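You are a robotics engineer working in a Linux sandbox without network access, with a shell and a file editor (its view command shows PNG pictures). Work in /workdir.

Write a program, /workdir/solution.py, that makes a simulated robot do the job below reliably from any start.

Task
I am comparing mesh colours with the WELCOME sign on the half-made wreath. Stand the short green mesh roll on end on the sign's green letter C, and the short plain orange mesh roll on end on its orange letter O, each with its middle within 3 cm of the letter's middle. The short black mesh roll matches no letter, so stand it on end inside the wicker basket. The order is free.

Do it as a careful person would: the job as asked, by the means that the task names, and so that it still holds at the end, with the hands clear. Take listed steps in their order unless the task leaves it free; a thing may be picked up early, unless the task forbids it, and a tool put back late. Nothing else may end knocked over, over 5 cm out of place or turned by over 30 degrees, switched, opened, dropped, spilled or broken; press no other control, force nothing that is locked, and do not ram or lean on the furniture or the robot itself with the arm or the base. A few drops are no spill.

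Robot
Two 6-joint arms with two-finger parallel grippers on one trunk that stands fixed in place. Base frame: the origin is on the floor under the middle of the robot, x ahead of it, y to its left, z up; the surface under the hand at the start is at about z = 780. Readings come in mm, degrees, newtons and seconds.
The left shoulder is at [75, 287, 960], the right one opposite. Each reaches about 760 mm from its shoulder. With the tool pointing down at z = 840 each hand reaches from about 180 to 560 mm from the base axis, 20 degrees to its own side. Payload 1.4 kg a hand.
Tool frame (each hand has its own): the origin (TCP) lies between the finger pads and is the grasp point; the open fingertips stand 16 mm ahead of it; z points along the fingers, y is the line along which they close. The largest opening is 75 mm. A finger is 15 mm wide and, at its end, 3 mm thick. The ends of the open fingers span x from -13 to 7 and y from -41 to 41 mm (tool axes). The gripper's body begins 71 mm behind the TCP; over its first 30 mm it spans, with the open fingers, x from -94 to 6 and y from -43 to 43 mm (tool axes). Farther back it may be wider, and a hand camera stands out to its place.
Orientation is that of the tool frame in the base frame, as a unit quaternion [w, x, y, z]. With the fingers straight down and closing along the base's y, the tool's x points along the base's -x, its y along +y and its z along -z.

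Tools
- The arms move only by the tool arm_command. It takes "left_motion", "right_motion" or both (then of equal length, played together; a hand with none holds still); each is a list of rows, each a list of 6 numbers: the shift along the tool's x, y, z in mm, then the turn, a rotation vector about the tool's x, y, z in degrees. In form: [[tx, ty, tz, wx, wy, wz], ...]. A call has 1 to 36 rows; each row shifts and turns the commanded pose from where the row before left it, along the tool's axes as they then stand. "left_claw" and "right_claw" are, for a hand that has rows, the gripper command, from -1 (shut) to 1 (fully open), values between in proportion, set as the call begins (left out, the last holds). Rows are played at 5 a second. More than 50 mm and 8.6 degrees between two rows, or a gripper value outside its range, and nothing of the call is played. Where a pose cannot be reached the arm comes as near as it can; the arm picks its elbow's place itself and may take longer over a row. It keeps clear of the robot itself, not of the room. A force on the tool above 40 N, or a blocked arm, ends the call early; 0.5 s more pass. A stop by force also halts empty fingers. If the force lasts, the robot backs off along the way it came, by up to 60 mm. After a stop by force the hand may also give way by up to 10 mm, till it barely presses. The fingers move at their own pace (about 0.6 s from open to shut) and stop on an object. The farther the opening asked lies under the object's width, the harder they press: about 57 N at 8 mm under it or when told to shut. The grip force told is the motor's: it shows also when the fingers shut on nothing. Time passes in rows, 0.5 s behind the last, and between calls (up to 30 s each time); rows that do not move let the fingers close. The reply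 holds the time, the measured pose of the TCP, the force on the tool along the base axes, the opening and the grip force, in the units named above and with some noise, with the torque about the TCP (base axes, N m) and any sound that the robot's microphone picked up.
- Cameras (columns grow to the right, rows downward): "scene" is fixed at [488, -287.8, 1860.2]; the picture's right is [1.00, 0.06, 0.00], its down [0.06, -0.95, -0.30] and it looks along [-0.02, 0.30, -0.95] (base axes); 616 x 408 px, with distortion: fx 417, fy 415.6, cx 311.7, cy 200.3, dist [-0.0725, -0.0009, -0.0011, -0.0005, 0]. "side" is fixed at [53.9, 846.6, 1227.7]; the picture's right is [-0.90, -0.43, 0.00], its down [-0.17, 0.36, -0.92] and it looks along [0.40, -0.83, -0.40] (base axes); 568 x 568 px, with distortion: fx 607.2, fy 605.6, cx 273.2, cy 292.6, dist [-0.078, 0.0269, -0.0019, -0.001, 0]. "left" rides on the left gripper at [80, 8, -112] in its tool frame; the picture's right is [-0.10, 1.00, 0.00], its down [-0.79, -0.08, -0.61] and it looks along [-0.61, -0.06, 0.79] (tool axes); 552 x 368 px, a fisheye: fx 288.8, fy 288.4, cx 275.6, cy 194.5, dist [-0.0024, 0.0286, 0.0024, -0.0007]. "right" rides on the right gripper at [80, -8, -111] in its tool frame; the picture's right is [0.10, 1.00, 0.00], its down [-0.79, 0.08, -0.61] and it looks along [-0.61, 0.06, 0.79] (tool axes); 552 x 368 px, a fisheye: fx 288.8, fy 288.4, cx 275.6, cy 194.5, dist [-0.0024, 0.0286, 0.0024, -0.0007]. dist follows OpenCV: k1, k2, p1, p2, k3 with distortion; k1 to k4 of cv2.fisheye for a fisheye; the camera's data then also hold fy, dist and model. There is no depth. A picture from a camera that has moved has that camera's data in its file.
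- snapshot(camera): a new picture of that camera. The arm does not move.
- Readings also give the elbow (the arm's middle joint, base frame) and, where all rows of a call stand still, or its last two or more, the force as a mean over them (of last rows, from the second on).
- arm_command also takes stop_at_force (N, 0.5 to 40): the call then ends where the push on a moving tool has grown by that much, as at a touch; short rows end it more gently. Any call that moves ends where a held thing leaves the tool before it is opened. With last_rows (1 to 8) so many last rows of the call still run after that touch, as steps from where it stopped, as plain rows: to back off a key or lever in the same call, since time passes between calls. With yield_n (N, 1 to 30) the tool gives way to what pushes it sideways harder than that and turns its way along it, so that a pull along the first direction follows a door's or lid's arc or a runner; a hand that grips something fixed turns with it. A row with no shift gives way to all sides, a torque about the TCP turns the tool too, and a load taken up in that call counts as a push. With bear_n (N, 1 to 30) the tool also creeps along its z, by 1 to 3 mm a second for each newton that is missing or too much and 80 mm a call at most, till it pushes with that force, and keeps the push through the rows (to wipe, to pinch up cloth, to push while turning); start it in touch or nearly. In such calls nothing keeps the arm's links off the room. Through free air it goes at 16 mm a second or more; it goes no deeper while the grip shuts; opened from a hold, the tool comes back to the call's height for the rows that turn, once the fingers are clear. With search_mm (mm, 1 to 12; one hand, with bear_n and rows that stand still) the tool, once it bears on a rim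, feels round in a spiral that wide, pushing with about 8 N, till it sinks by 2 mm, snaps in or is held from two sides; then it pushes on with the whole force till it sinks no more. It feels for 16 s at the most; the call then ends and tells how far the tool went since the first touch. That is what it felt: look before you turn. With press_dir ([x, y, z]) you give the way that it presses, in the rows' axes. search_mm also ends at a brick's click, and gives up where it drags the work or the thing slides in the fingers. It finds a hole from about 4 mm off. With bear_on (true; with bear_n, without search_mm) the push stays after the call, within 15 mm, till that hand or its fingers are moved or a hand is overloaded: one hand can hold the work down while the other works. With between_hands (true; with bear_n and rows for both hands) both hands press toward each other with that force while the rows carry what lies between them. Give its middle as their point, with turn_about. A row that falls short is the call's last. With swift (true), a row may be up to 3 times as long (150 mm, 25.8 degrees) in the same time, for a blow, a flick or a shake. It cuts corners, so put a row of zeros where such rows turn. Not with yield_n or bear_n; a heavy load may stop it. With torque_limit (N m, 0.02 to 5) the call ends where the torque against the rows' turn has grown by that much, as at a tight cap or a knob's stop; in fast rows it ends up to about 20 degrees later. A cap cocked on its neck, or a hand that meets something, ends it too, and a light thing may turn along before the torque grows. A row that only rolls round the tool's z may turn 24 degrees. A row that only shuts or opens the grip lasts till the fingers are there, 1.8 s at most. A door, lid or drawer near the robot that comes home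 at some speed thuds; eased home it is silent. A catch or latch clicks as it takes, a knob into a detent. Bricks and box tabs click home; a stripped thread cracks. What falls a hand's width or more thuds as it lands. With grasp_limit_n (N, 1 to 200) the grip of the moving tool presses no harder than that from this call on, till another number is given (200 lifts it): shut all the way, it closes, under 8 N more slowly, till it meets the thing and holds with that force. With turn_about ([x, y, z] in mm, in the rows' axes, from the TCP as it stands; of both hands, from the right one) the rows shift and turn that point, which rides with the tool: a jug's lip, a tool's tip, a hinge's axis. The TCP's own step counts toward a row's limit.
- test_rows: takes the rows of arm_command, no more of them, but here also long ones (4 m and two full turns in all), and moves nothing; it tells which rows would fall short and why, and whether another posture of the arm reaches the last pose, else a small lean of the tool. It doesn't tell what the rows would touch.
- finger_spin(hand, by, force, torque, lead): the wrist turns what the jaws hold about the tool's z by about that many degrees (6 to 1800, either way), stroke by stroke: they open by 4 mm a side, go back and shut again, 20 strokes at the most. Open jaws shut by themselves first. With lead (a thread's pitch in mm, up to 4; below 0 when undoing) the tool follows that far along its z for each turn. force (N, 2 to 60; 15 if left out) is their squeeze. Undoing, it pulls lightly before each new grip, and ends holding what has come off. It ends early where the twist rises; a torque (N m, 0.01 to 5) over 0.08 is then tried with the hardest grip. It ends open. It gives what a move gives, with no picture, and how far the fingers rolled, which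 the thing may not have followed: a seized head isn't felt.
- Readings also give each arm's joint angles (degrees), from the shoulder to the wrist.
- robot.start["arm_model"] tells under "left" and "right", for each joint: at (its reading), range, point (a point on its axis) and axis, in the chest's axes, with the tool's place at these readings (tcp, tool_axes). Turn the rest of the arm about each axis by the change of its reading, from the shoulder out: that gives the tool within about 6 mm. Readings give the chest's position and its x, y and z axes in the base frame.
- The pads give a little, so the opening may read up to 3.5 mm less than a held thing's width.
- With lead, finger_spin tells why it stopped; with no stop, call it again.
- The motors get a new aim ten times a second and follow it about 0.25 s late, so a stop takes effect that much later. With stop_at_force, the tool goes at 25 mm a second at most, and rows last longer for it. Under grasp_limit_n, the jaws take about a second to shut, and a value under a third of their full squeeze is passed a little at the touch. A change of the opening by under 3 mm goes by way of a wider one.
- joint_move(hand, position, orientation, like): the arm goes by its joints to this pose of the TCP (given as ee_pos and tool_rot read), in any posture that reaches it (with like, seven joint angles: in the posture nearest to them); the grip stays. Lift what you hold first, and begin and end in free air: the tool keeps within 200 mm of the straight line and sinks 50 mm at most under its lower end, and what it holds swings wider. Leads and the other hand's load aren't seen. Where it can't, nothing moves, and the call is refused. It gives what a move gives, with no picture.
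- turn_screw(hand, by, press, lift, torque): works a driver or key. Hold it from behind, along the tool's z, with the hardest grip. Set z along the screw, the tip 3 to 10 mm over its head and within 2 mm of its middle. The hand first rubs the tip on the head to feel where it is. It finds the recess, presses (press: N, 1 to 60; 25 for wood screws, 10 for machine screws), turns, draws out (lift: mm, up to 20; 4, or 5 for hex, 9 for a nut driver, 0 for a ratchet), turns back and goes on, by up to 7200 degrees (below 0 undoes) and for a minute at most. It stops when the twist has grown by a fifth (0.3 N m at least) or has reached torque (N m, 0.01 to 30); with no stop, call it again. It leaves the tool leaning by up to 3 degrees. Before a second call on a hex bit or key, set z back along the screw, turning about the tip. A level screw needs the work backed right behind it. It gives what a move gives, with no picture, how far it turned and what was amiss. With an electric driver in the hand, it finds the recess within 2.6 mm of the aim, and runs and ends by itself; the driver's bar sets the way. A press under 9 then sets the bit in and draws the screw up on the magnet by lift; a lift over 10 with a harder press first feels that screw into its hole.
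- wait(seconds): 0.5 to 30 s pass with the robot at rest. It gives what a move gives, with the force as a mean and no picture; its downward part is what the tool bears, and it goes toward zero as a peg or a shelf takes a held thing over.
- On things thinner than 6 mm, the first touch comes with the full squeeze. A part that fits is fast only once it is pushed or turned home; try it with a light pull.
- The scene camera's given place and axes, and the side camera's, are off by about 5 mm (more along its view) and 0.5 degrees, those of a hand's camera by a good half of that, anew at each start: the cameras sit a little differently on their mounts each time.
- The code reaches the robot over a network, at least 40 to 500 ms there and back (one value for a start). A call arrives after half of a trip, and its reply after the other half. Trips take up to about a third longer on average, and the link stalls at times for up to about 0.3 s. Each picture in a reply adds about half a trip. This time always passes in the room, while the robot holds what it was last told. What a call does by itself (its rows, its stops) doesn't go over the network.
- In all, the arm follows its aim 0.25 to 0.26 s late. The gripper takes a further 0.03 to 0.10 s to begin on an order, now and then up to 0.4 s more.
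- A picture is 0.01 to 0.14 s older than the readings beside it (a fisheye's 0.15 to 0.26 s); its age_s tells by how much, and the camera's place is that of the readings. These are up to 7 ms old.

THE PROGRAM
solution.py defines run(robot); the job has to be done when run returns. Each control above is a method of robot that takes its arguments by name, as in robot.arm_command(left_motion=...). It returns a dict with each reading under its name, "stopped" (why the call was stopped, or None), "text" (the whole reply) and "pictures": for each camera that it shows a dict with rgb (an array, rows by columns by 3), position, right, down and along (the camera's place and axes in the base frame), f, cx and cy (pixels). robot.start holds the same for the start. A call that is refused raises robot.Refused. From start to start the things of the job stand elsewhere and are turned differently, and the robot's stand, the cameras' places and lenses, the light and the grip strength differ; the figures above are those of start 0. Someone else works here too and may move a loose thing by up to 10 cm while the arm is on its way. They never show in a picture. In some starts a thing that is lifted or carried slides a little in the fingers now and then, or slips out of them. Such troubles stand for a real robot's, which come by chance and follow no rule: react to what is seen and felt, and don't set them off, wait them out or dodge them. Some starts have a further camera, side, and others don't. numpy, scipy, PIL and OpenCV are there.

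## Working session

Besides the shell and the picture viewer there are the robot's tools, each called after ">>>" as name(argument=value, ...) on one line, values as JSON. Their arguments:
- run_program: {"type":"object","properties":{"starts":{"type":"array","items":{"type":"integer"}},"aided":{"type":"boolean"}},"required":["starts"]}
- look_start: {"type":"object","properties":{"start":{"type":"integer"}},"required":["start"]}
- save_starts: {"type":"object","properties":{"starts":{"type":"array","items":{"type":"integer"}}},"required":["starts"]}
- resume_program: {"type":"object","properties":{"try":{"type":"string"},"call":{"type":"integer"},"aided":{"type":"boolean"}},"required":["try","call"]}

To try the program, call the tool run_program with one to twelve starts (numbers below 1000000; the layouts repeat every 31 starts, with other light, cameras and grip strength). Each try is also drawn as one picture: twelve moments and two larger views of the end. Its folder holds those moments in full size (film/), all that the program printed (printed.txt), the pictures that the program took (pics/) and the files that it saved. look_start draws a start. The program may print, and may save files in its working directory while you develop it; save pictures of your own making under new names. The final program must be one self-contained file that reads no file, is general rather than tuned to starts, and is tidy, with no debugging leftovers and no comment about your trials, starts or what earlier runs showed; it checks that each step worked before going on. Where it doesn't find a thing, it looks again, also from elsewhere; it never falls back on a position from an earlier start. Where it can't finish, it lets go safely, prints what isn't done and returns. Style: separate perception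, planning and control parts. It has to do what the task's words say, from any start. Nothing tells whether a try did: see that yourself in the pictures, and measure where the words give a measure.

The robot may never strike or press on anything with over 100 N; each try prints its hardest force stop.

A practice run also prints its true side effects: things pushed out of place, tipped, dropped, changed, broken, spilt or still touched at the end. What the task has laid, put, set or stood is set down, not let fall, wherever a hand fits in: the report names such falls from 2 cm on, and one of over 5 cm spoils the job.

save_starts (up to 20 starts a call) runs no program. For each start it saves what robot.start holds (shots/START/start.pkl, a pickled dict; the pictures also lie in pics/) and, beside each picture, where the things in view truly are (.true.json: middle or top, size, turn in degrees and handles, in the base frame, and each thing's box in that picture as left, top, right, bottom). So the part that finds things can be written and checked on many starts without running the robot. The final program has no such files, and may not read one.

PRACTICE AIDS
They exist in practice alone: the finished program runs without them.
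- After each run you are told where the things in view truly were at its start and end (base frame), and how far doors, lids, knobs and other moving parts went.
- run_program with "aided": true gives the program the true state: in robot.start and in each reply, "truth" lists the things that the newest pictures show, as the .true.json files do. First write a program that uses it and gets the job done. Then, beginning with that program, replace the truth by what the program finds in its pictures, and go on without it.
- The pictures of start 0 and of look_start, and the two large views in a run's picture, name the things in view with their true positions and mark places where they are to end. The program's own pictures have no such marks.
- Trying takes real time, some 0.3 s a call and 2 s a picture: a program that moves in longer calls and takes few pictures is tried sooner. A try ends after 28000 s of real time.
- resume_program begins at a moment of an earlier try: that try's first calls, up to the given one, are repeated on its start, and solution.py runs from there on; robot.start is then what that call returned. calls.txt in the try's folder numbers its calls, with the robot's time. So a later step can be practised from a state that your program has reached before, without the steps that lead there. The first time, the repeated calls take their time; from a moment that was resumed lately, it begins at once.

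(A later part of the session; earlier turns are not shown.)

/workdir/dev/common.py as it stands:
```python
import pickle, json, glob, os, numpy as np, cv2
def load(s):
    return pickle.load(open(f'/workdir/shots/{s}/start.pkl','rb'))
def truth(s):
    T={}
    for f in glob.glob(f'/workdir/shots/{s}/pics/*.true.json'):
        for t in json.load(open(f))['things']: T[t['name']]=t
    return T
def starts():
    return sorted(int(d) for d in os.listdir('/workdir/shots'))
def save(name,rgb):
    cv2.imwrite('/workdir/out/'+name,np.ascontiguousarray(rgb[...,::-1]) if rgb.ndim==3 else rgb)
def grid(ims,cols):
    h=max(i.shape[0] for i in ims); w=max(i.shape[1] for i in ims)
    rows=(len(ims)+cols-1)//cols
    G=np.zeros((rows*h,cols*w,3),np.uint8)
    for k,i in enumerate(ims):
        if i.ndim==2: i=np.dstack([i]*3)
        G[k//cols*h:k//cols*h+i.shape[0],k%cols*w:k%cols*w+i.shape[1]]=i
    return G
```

View /workdir/out/scene0.png

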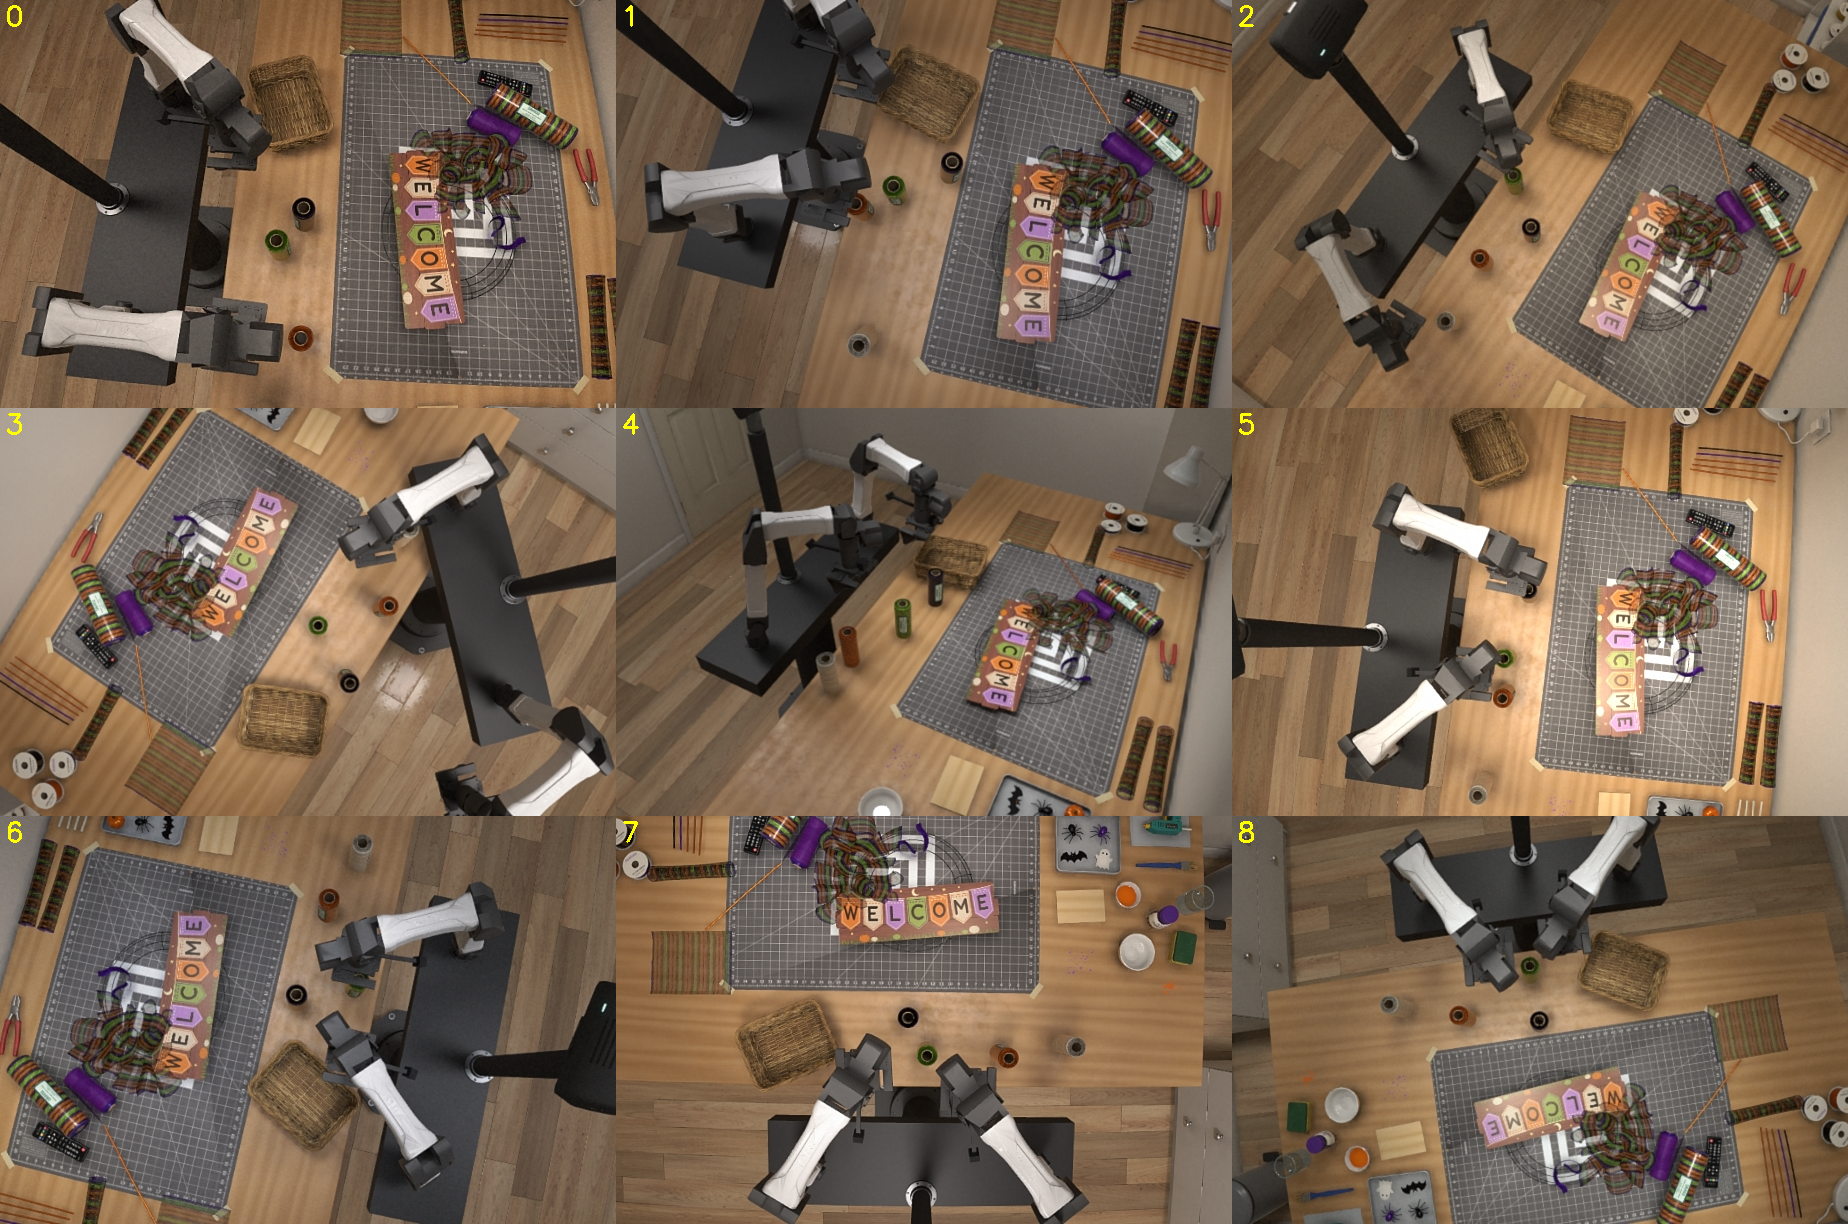

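View /workdir/out/scene1.png

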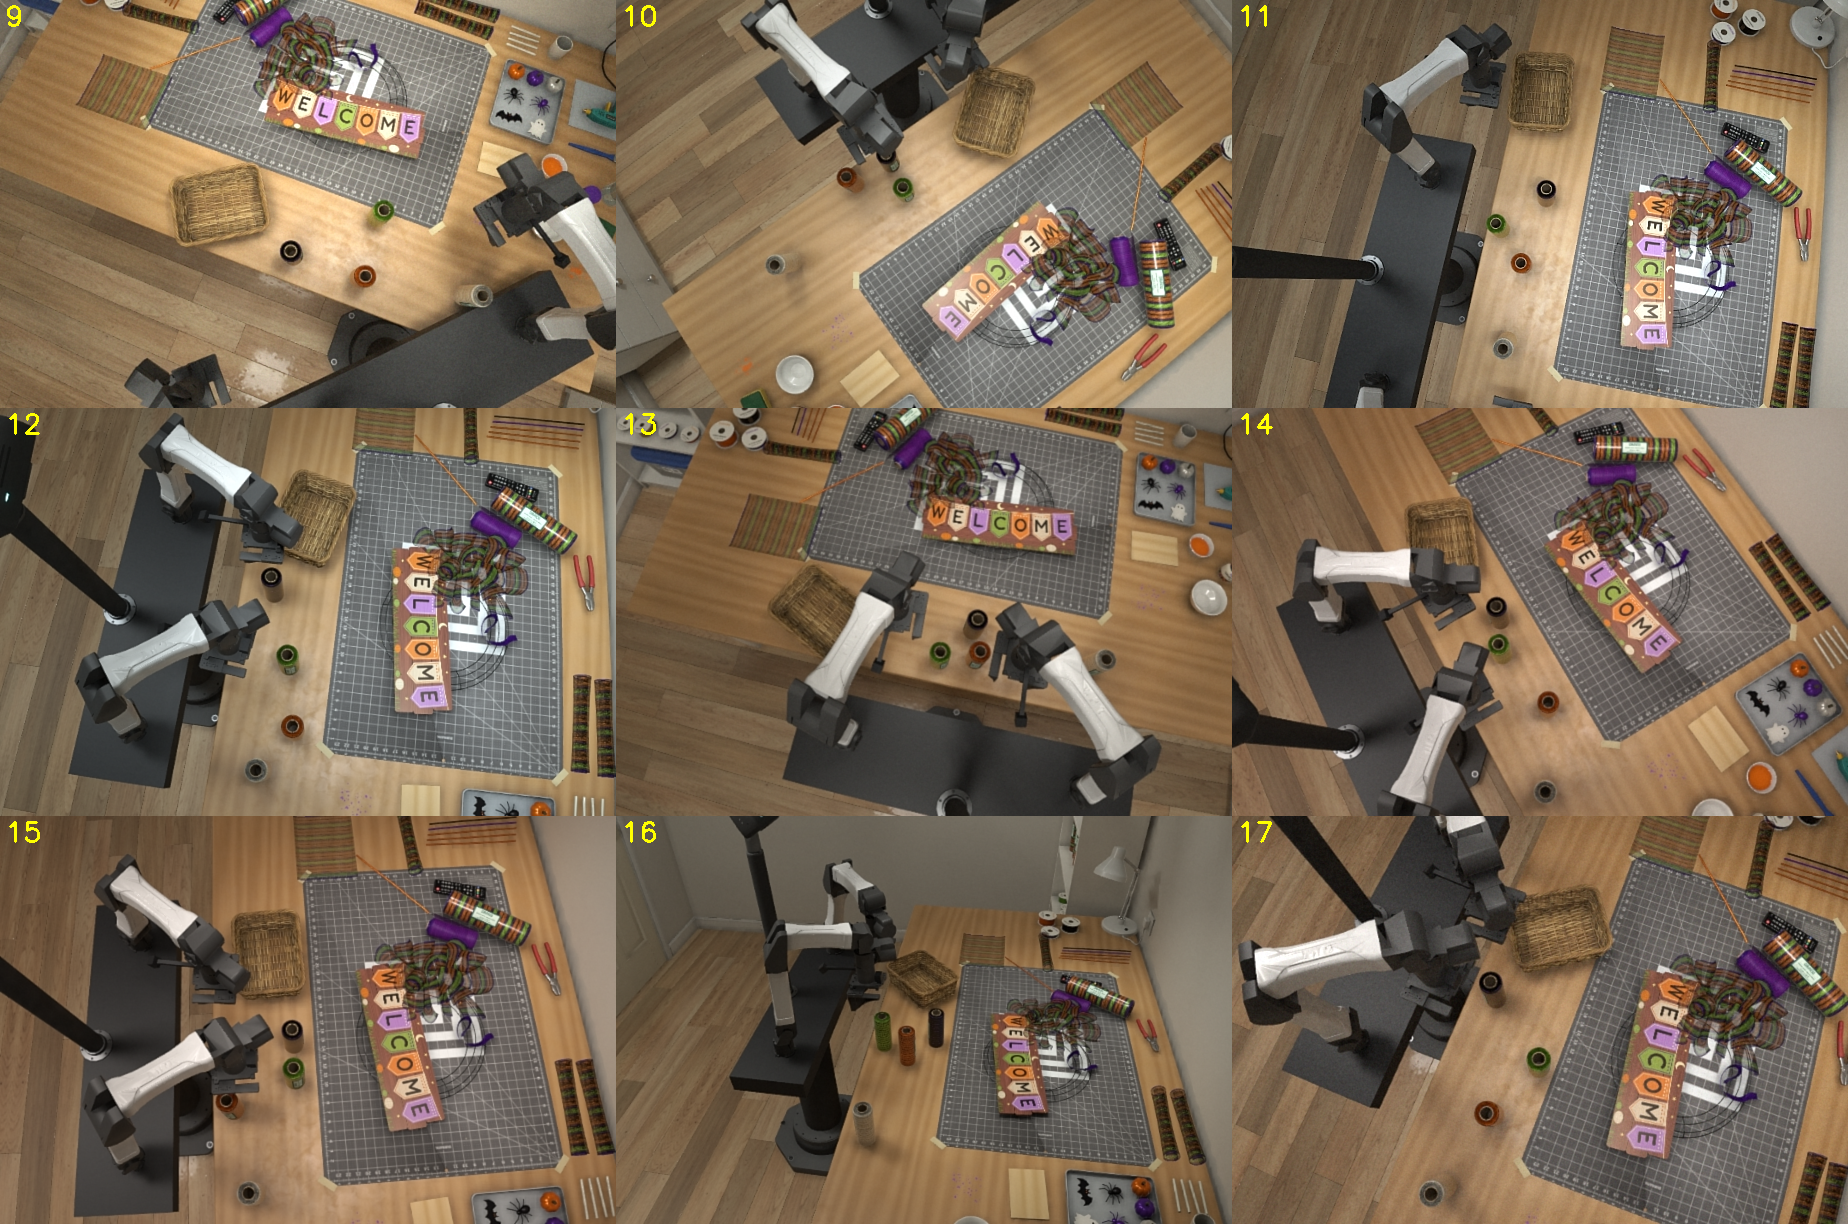

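View /workdir/out/scene2.png

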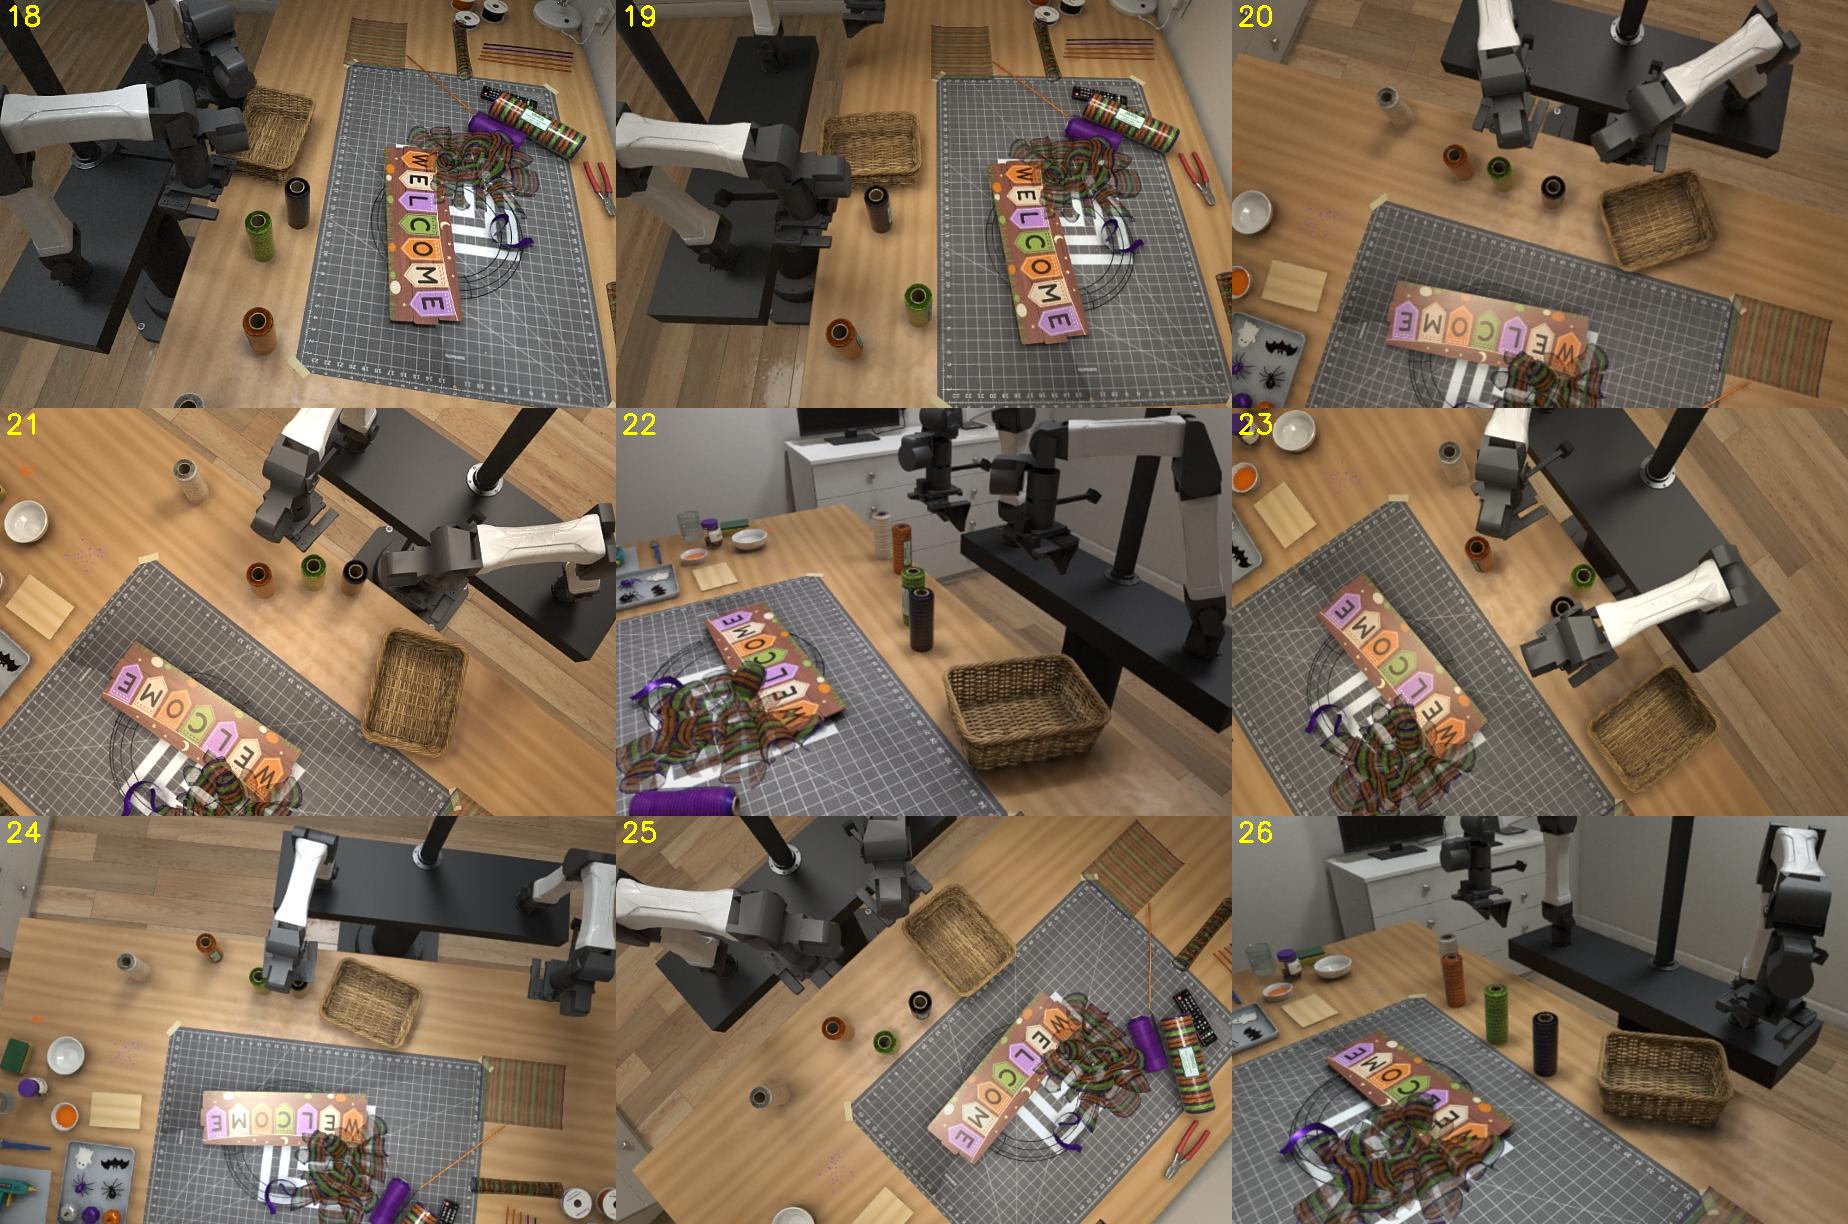

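```bash
cd /workdir/dev; python3 -c "
from common import *
ims=[]
for s in [0,1,9,11,23,29]:
  for c in ['right','left']:
    i=load(s)['pictures'][c]['rgb'].copy(); cv2.putText(i,str(s)+c,(5,25),0,0.9,(255,255,0),2); ims.append(i)
save('hand0.png',grid(ims,3))
ims=[]
for s in [1,5,11,17,22,29]:
    i=load(s)['pictures']['side']['rgb'].copy(); cv2.putText(i,str(s),(5,25),0,0.9,(255,255,0),2); ims.append(i)
save('side0.png',grid(ims,3))
" 
```

```text
(no output)
```

View /workdir/out/hand0.png

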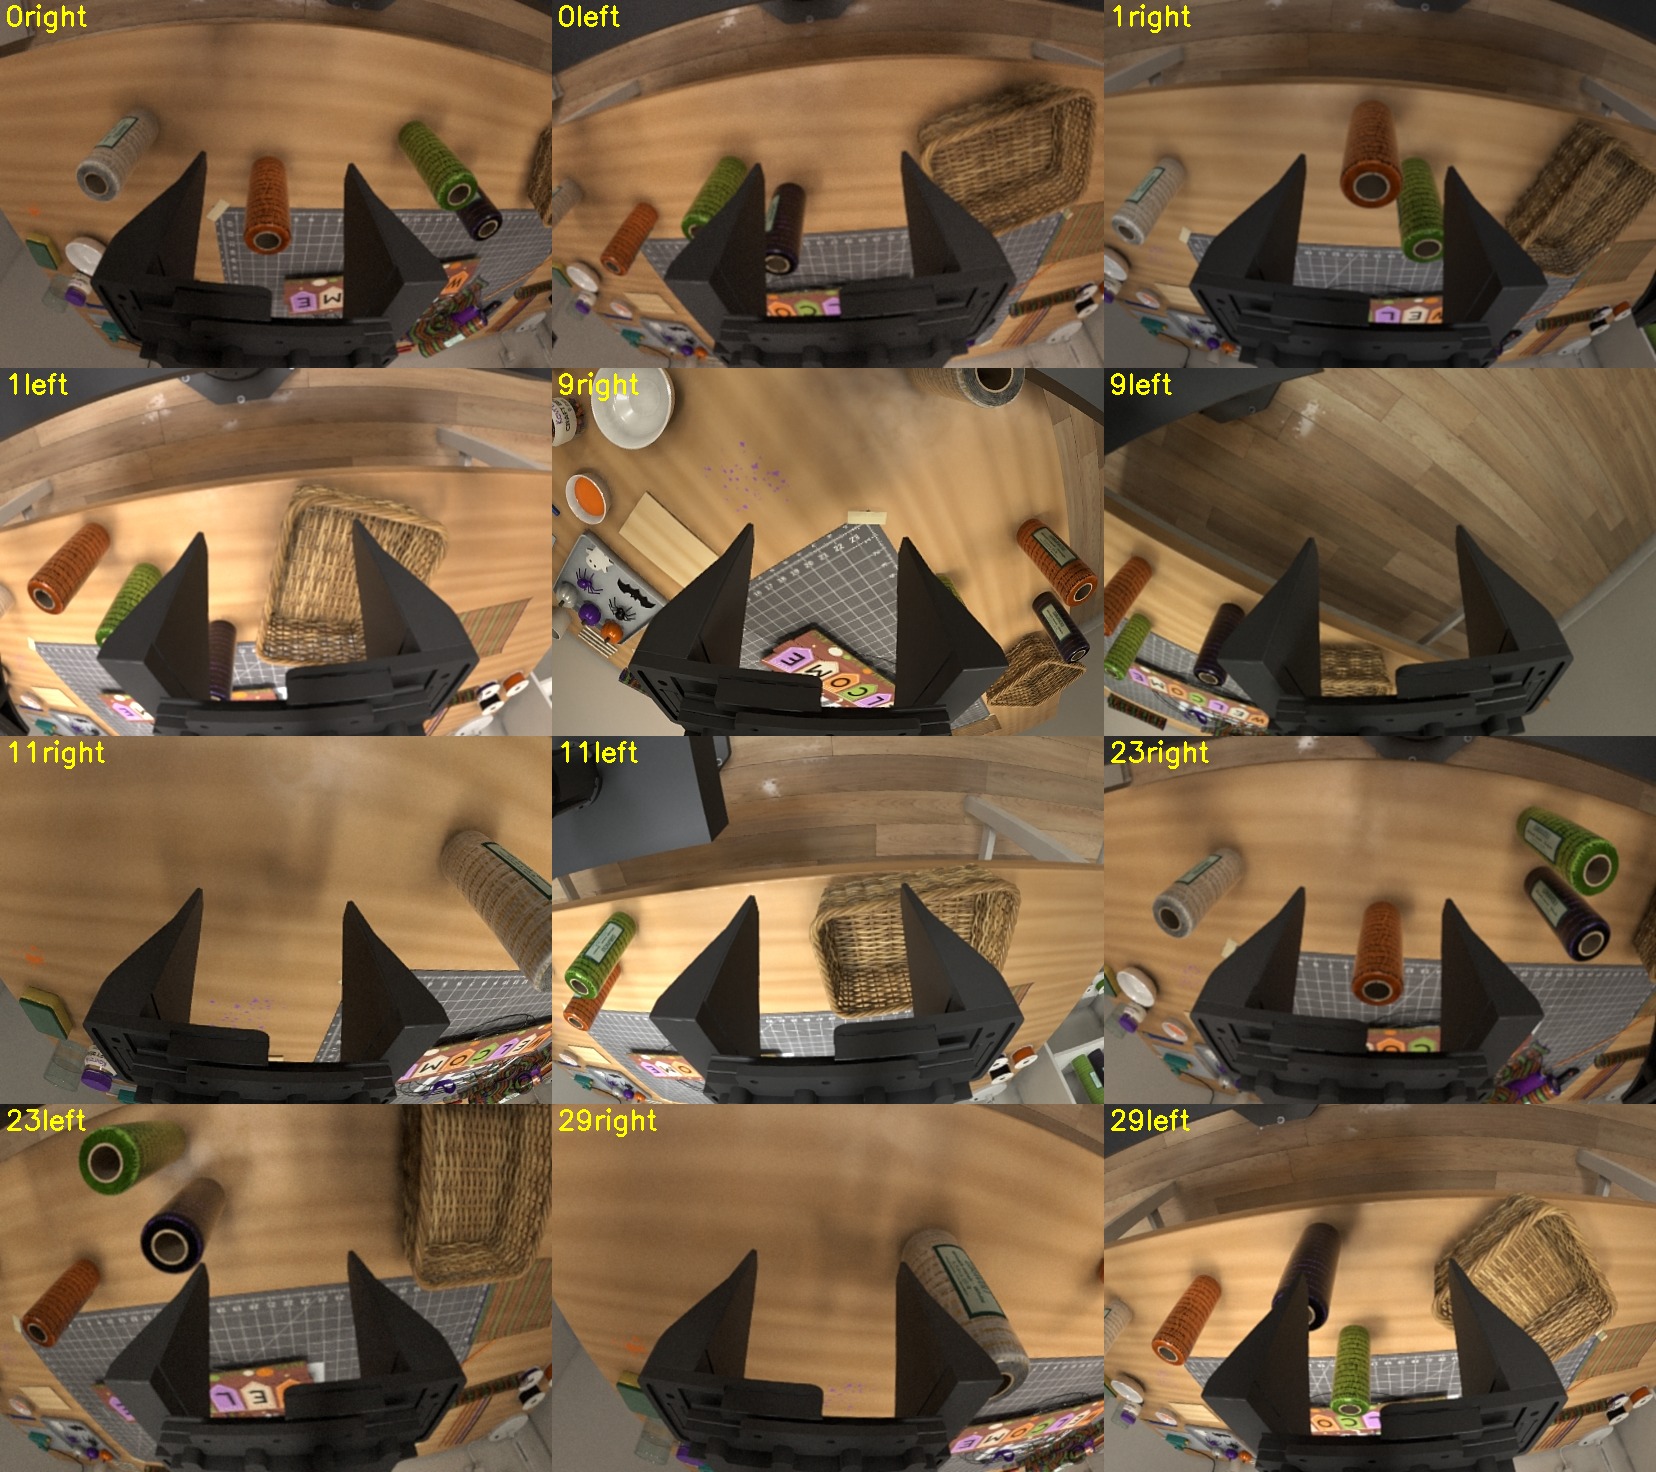

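View /workdir/out/side0.png

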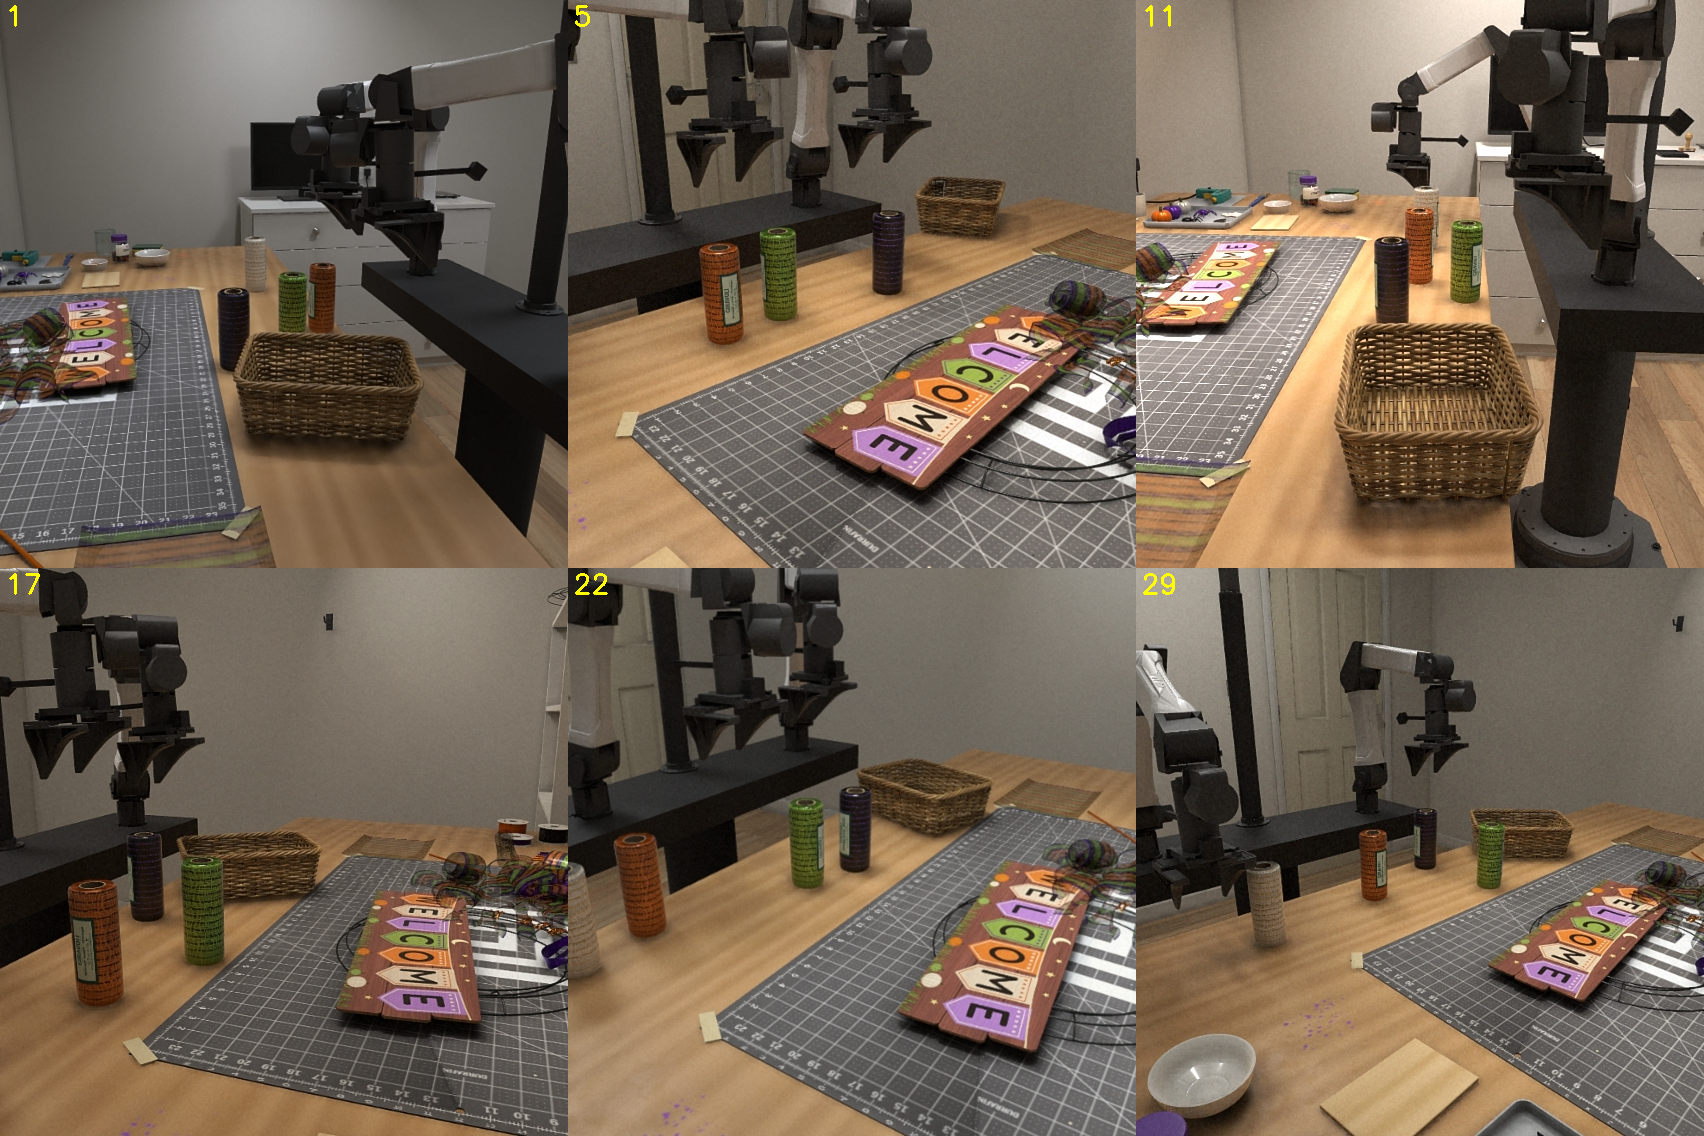

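```bash
cd /workdir/dev; cat > kin0.py <<'E'
from common import *
from scipy.spatial.transform import Rotation as Rot
np.set_printoptions(precision=2,suppress=True,linewidth=200)
def chain(m,q):
    R=np.eye(3);t=np.zeros(3);P=[];A=[]
    for i in range(7):
        a=np.array(m['axis'][i]);p=np.array(m['point'][i])
        if not a.any(): continue
        a/=np.linalg.norm(a)
        P.append(R@p+t);A.append(R@a)
        Ri=Rot.from_rotvec(a*np.radians(q[i]-m['at'][i])).as_matrix()
        t=R@(p-Ri@p)+t;R=R@Ri
    return np.array(P),np.array(A),R@np.array(m['tcp'])+t,R@np.array(m['tool_axes']).T,R@np.array(m['tool_axes'])
for s in [0,1,11]:
  for h in ['left','right']:
    m=load(s)['arm_model'][h]
    P,A,t,R,R2=chain(m,[0,0,0,90,0,90,0])
    print(s,h,P.round(1).tolist(),A.round(3).tolist(),t,R.round(3).tolist(),R2.round(3).tolist(),sep='\n  ')
E
python3 kin0.py
```

```text
0
  left
  [[60.0, 300.0, -40.9], [80.0, 299.9, 0.0], [80.0, 299.9, 264.0], [325.0, 299.9, 323.9], [399.0, 300.0, 363.4], [434.3, 300.0, 323.9]]
  [[0.0, 0.0, -1.0], [0.0, 1.0, 0.0], [0.0, 1.0, -0.0], [0.0, 1.0, -0.0], [-0.0, 0.0, 1.0], [-1.0, 0.0, -0.0]]
  [565.22 300.   279.9 ]
  [[0.0, -0.0, 1.0], [-0.0, 1.0, -0.0], [-1.0, 0.0, 0.0]]
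  [[0.005, -0.0, 1.0], [0.0, 1.0, 0.0], [-1.0, 0.0, 0.005]]
0
  right
  [[60.0, -300.0, -40.9], [80.0, -300.0, 0.0], [79.9, -300.0, 264.0], [325.0, -299.9, 324.0], [399.0, -300.0, 363.5], [434.3, -300.0, 324.0]]
  [[0.0, 0.0, 1.0], [-0.0, 1.0, 0.0], [-0.0, 1.0, 0.0], [-0.0, 1.0, -0.0], [0.0, 0.0, -1.0], [1.0, 0.0, 0.0]]
  [ 565.27 -300.05  280.1 ]
  [[0.0, -0.0, 1.0], [0.0, 1.0, 0.0], [-1.0, 0.0, 0.0]]
  [[-0.001, -0.0, 1.0], [0.0, 1.0, 0.0], [-1.0, 0.0, -0.001]]
1
  left
  [[60.0, 300.0, -40.9], [80.0, 300.0, 0.0], [80.1, 300.0, 264.0], [325.0, 300.0, 324.0], [399.0, 300.0, 363.4], [434.3, 300.0, 324.0]]
  [[0.0, 0.0, -1.0], [0.0, 1.0, 0.0], [0.0, 1.0, 0.0], [0.0, 1.0, -0.0], [0.0, -0.0, 1.0], [-1.0, -0.0, 0.0]]
  [565.36 300.05 279.89]
  [[-0.0, -0.0, 1.0], [0.0, 1.0, 0.0], [-1.0, 0.0, -0.0]]
  [[0.0, -0.0, 1.0], [0.0, 1.0, 0.0], [-1.0, 0.0, 0.0]]
1
  right
  [[60.0, -300.0, -40.9], [80.0, -300.0, 0.0], [80.0, -300.0, 264.0], [325.0, -299.9, 324.0], [398.9, -300.0, 363.5], [434.3, -300.0, 324.1]]
  [[0.0, 0.0, 1.0], [-0.0, 1.0, 0.0], [-0.0, 1.0, 0.0], [-0.0, 1.0, 0.0], [0.0, 0.0, -1.0], [1.0, -0.0, 0.0]]
  [ 565.28 -300.03  280.04]
  [[0.0, 0.0, 1.0], [0.0, 1.0, -0.0], [-1.0, 0.0, 0.0]]
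  [[0.001, 0.0, 1.0], [0.0, 1.0, -0.0], [-1.0, 0.0, 0.001]]
11
  left
  [[60.0, 300.0, -40.9], [80.1, 300.0, 0.0], [80.0, 300.0, 264.0], [325.0, 300.0, 323.9], [398.9, 299.9, 363.5], [434.3, 300.0, 324.0]]
  [[0.0, 0.0, -1.0], [-0.0, 1.0, 0.0], [-0.0, 1.0, 0.0], [-0.0, 1.0, -0.0], [0.0, 0.0, 1.0], [-1.0, -0.0, -0.0]]
  [565.27 299.94 280.04]
  [[0.0, -0.0, 1.0], [-0.0, 1.0, 0.0], [-1.0, -0.0, 0.0]]
  [[0.008, -0.0, 1.0], [-0.0, 1.0, 0.0], [-1.0, -0.0, 0.008]]
11
  right
  [[60.0, -300.0, -40.9], [80.0, -300.0, 0.0], [80.0, -299.9, 264.0], [325.0, -300.0, 324.1], [399.1, -300.0, 363.6], [434.3, -300.0, 324.0]]
  [[0.0, 0.0, 1.0], [0.0, 1.0, 0.0], [0.0, 1.0, 0.0], [0.0, 1.0, -0.0], [0.0, -0.0, -1.0], [1.0, -0.0, 0.0]]
  [ 565.32 -300.05  280.06]
  [[0.0, 0.0, 1.0], [-0.0, 1.0, -0.0], [-1.0, -0.0, 0.0]]
  [[0.001, 0.0, 1.0], [-0.0, 1.0, -0.0], [-1.0, -0.0, 0.001]]
```

```bash
cd /workdir; cat > dev/exp_base.py <<'E'
import pickle, time
import numpy as np, cv2
from scipy.spatial.transform import Rotation as Rot
np.set_printoptions(precision=1,suppress=True,linewidth=200)
SIDE={'left':1,'right':-1}
def quat2R(q): return Rot.from_quat([q[1],q[2],q[3],q[0]]).as_matrix()
def toolR(az,pitch):
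    a,p=np.radians([az,pitch])
    z=np.array([np.cos(a)*np.cos(p),np.sin(a)*np.cos(p),-np.sin(p)]); y=np.array([-np.sin(a),np.cos(a),0])
    return np.column_stack([np.cross(y,z),y,z])
def ik(h,pos,R):
    W=pos-166.3*R[:,2]-44*R[:,0]-np.array([60,300*SIDE[h],960])
    a=np.arctan2(W[1],W[0]); Rz=Rot.from_euler('z',-a).as_matrix(); L=Rz@R; W=Rz@W
    z=L[:,2]; d=np.arctan2(-z[2],z[0]); yaw=np.arcsin(z[1])
    u,v=W[0]-20-74*np.cos(d),W[2]+74*np.sin(d)
    c=(u*u+v*v-264**2-252.24**2)/(2*264*252.24)
    if abs(c)>1: return None
    e=np.arccos(c); q2=np.arctan2(u,v)-np.arctan2(252.24*np.sin(e),264+252.24*np.cos(e))
    q3=e+np.arctan2(60,245); q4=d-(q2+q3-np.pi/2)
    roll=np.arctan2(L[1,0],L[1,1])
    s=-SIDE[h]
    return np.degrees([s*a,q2,0,q3,q4,np.pi/2-s*yaw,s*roll])
class Arm:
    def __init__(s,robot,h,log):
        s.r=robot;s.h=h;s.log=log;s.last=robot.start
        s.p=np.array(robot.start[h+'_ee_pos']);s.R=quat2R(robot.start[h+'_tool_rot'])
    def rows(s,p,R,step,turn=8):
        rv=Rot.from_matrix(s.R.T@R).as_rotvec()
        n=max(1,int(np.ceil(max(np.linalg.norm(p-s.p)/step,np.degrees(np.linalg.norm(rv))/turn))))
        out=[];dp=(p-s.p)/n;dR=Rot.from_rotvec(rv/n).as_matrix()
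        for i in range(n):
            out.append([float(x) for x in [*(s.R.T@dp),*np.degrees(rv/n)]]); s.p=s.p+dp; s.R=s.R@dR
        return out
    def go(s,p,R=None,step=30,claw=None,tag='',**kw):
        R=s.R if R is None else R
        rows=s.rows(np.array(p,float),R,step)+[[0.]*6]*2
        while rows:
            k={s.h+'_motion':rows[:36]}; rows=rows[36:]
            if claw is not None: k[s.h+'_claw']=claw
            t=time.time()
            s.last=r=s.r.arm_command(**k,**kw)
        h=s.h
        e=np.array(r[h+'_ee_pos'])-s.p; er=np.degrees(Rot.from_matrix(quat2R(r[h+'_tool_rot'])@s.R.T).as_rotvec())
        print(tag,h,'t',r['time_s'],'cmd',s.p,'err',e,er,'F',r[h+'_contact_force'],'w',r[h+'_gripper_width'],r[h+'_grasp_force'],'q',r[h+'_joint angles'],'ik',ik(h,s.p,s.R),r['stopped'],list(r['pictures']))
        s.log.append(dict(r,tag=tag,cmd=(s.p.copy(),s.R.copy()),hand=h))
        return r
def thing(r,name):
    for t in r.get('truth') or []:
        if name in t['name']: return t
E
cat dev/exp_base.py > solution.py; cat >> solution.py <<'E'
def run(robot):
    log=[dict(robot.start,tag='start')]
    print([a for a in dir(robot) if not a.startswith('_')])
    print(robot.start.get('truth'))
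    def snap(c,tag):
        r=robot.snapshot(camera=c); log.append(dict(r,tag=tag)); return r
    try:
        A=Arm(robot,'right',log)
        r=A.go(A.p+[0,0,40],tag='up'); print(r['text']); print(r.keys())
        A.go(A.p,tag='still');A.go(A.p,tag='still')
        c=np.array([461.,-304,850])
        R=toolR(0,10)
        A.go([400,-304,1065],R,tag='level')
        A.go([400,-304,960],R,tag='lower')
        A.go([400,-304,895],R,tag='pre')
        r=snap('right','pre'); print(r['text'],r.keys())
        snap('side','pre')
        A.go([455,-304,895],R,step=10,tag='in')
        snap('right','in')
        r=A.go(A.p,claw=-1,tag='shut'); print(r['text'])
        r=A.go(A.p,tag='shut2')
        r=snap('right','shut');print(thing(r,'orange'))
        r=A.go(A.p+[0,0,55],step=10,tag='lift')
        r=snap('right','lift');print(thing(r,'orange'))
        snap('side','lift')
        az=np.degrees(np.arctan2(-100+300,764-60))
        r=A.go([758,-102,950],toolR(az,10),step=20,tag='over')
        r=snap('right','over');print(thing(r,'orange'))
        snap('side','over');snap('scene','over')
        for z in range(945,900,-4):
            r=A.go([758,-102,z],step=4,tag='down');print(thing(r,'orange'),thing(r,'welcome'))
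        r=snap('right','down');snap('side','down')
        r=A.go(A.p,claw=0.9,tag='open');r=A.go(A.p,tag='open');print(thing(r,'orange'))
        A.go(A.p-70*toolR(az,0)[:,2]+[0,0,20],step=10,tag='back')
        r=snap('right','back');snap('scene','back');print(thing(r,'orange'))
    finally:
        pickle.dump(log,open('log.pkl','wb'))
E
```

```text
(no output)
```

>>> run_program(starts=[0], aided=true)

```text
start 0: the program ran to its end; ended at 48 s after 39 calls; force stops 0; side effects: none; picture: runs/003_start0/film.png
truly, at the start (base frame, mm): narrow black mesh roll middle [447.0, -10.0, 850.0], turned -52.0 degrees; basket top [383.0, 313.0, 788.0], turned 109.0 degrees; narrow green mesh roll middle [390.0, -92.0, 850.0], turned 89.0 degrees; welcome sign middle [763.0, -28.0, 801.0], turned -84.0 degrees; narrow orange mesh roll middle [461.0, -304.0, 850.0], turned 127.0 degrees; sign face top [775.0, -149.0, 803.0], turned -85.0 degrees; narrow white mesh roll middle [385.0, -487.0, 850.0], turned -90.0 degrees; curl basket middle [383.0, 313.0, 825.0], turned 109.0 degrees
truly, at the end (base frame, mm): narrow black mesh roll middle [447.0, -10.0, 850.0], turned -52.0 degrees; basket top [383.0, 313.0, 788.0], turned 109.0 degrees; narrow green mesh roll middle [390.0, -92.0, 850.0], turned 89.0 degrees; welcome sign middle [763.0, -28.0, 801.0], turned -84.0 degrees; narrow orange mesh roll middle [775.0, -95.0, 873.0], turned 142.0 degrees; sign face top [775.0, -149.0, 803.0], turned -85.0 degrees; tied mesh curl middle [808.0, 55.0, 814.0], its own corners [[821.0, 44.0, 810.0], [820.0, 86.0, 813.0], [804.0, 80.0, 812.0], [793.0, 27.0, 810.0]], 100% lying open; wreath middle [832.0, -13.0, 793.0], turned -90.0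 degrees; tied mesh curl middle [818.0, 90.0, 840.0], its own corners [[812.0, 48.0, 825.0], [837.0, 129.0, 834.0], [831.0, 128.0, 832.0], [795.0, 54.0, 826.0]], 56% lying open; tied mesh curl middle [857.0, 63.0, 813.0], its own corners [[880.0, 36.0, 795.0], [864.0, 102.0, 809.0], [850.0, 102.0, 810.0], [838.0, 34.0, 808.0]], 81% lying open; tied mesh curl middle [815.0, 120.0, 871.0], its own corners [[781.0, 108.0, 878.0], [821.0, 159.0, 853.0], [838.0, 146.0, 862.0], [803.0, 95.0, 887.0]], 32% lying open; tied mesh curl middle [863.0, 93.0, 858.0], its own corners [[871.0, 53.0, 856.0], [866.0, 133.0, 859.0], [859.0, 133.0, 842.0], [857.0, 53.0, 839.0]], 60% lying open; tied mesh curl middle [800.0, 144.0, 832.0], its own corners [[797.0, 171.0, 834.0], [830.0, 161.0, 832.0], [822.0, 135.0, 828.0], [771.0, 115.0, 819.0]], 100% lying open; tied mesh curl middle [910.0, 72.0, 807.0], its own corners [[922.0, 38.0, 792.0], [911.0, 105.0, 811.0], [900.0, 106.0, 809.0], [905.0, 41.0, 791.0]], 66% lying open; glitter ribbon middle [965.0, -14.0, 798.0], its own corners [[1026.0, -20.0, 801.0], [945.0, -20.0, 783.0], [948.0, -22.0, 798.0], [1032.0, -34.0, 801.0]], 92% lying open; tied mesh curl middle [902.0, 118.0, 863.0], its own corners [[950.0, 109.0, 867.0], [879.0, 147.0, 863.0], [874.0, 132.0, 837.0], [909.0, 68.0, 850.0]], 81% lying open
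lt': 0, 'foot_top_z': [800.0, 803.0]}
down right t 38.2 cmd [ 758. -102.  909.] err [ 2.9 -1.6 -2.6] [ 0.3 -0.7 -0.4] F [-2.3, -1.4, 2.0] w 54.1 55.5 q [15.7, 65.1, 0.0, 57.9, -23.8, 90.1, 0.2] ik [ 15.8  64.2   0.   58.3 -22.5  90.   -0. ] None []
{'name': 'narrow orange mesh roll', 'centre': [769.0, -101.0, 874.0], 'size': [55.0, 55.0, 140.0], 'yaw': 142.0, 'tilt': 3, 'foot_top_z': [802.0, 946.0]} {'name': 'welcome sign', 'centre': [763.0, -28.0, 801.0], 'size': [477.0, 151.0, 3.0], 'yaw': -84.0, 'tilt': 0, 'foot_top_z': [800.0, 803.0]}
down right t 39.5 cmd [ 758. -102.  905.] err [ 4.2 -1.4  1.2] [ 0.6 -1.5 -0.2] F [-1.2, -1.0, 2.4] w 54.1 55.8 q [15.7, 65.5, 0.0, 57.9, -25.0, 90.1, 0.1] ik [ 15.8  64.6   0.   58.5 -23.   90.   -0. ] None []
{'name': 'narrow orange mesh roll', 'centre': [771.0, -101.0, 874.0], 'size': [55.0, 55.0, 140.0], 'yaw': 142.0, 'tilt': 4, 'foot_top_z': [802.0, 946.0]} {'name': 'welcome sign', 'centre': [763.0, -28.0, 801.0], 'size': [477.0, 151.0, 3.0], 'yaw': -84.0, 'tilt': 0, 'foot_top_z': [800.0, 803.0]}
down right t 40.8 cmd [ 758. -102.  901.] err [ 4.9 -1.2  5.1] [ 0.7 -2.  -0.2] F [-2.0, -1.2, 2.7] w 54.1 55.3 q [15.7, 65.7, 0.0, 57.9, -25.8, 90.1, 0.1] ik [ 15.8  65.    0.   58.6 -23.6  90.   -0. ] None []
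{'name': 'narrow orange mesh roll', 'centre': [772.0, -101.0, 875.0], 'size': [55.0, 55.0, 140.0], 'yaw': 142.0, 'tilt': 4, 'foot_top_z': [803.0, 947.0]} {'name': 'welcome sign', 'centre': [763.0, -28.0, 801.0], 'size': [477.0, 151.0, 3.0], 'yaw': -84.0, 'tilt': 0, 'foot_top_z': [800.0, 803.0]}
open right t 42.8 cmd [ 758. -102.  901.] err [ 4.  -1.4 -3.9] [ 0.5 -1.3 -0.1] F [-2.4, -1.4, 2.0] w 71.1 0.1 q [15.6, 66.5, 0.0, 57.9, -25.8, 89.9, 0.1] ik [ 15.8  65.    0.   58.6 -23.6  90.   -0. ] None []
open right t 44.1 cmd [ 758. -102.  901.] err [ 4.  -1.4 -4. ] [ 0.5 -1.3 -0.1] F [-0.9, -0.1, 0.4] w 71.1 0.1 q [15.6, 66.5, 0.0, 57.9, -25.8, 89.9, 0.1] ik [ 15.8  65.    0.   58.6 -23.6  90.   -0. ] None []
{'name': 'narrow orange mesh roll', 'centre': [775.0, -95.0, 873.0], 'size': [55.0, 55.0, 140.0], 'yaw': 142.0, 'tilt': 0, 'foot_top_z': [803.0, 943.0]}
back right t 47.0 cmd [ 690.7 -121.1  921. ] err [  0.4  -1.2 -25.7] [-0.2  1.2 -0.1] F [5.0, 2.0, -1.9] w 71.1 0.2 q [15.7, 49.9, 0.0, 89.0, -37.7, 90.0, 0.1] ik [ 15.8  47.    0.   88.9 -35.9  90.   -0. ] None []
{'name': 'narrow orange mesh roll', 'centre': [775.0, -95.0, 873.0], 'size': [55.0, 55.0, 140.0], 'yaw': 142.0, 'tilt': 0, 'foot_top_z': [803.0, 943.0]}
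```

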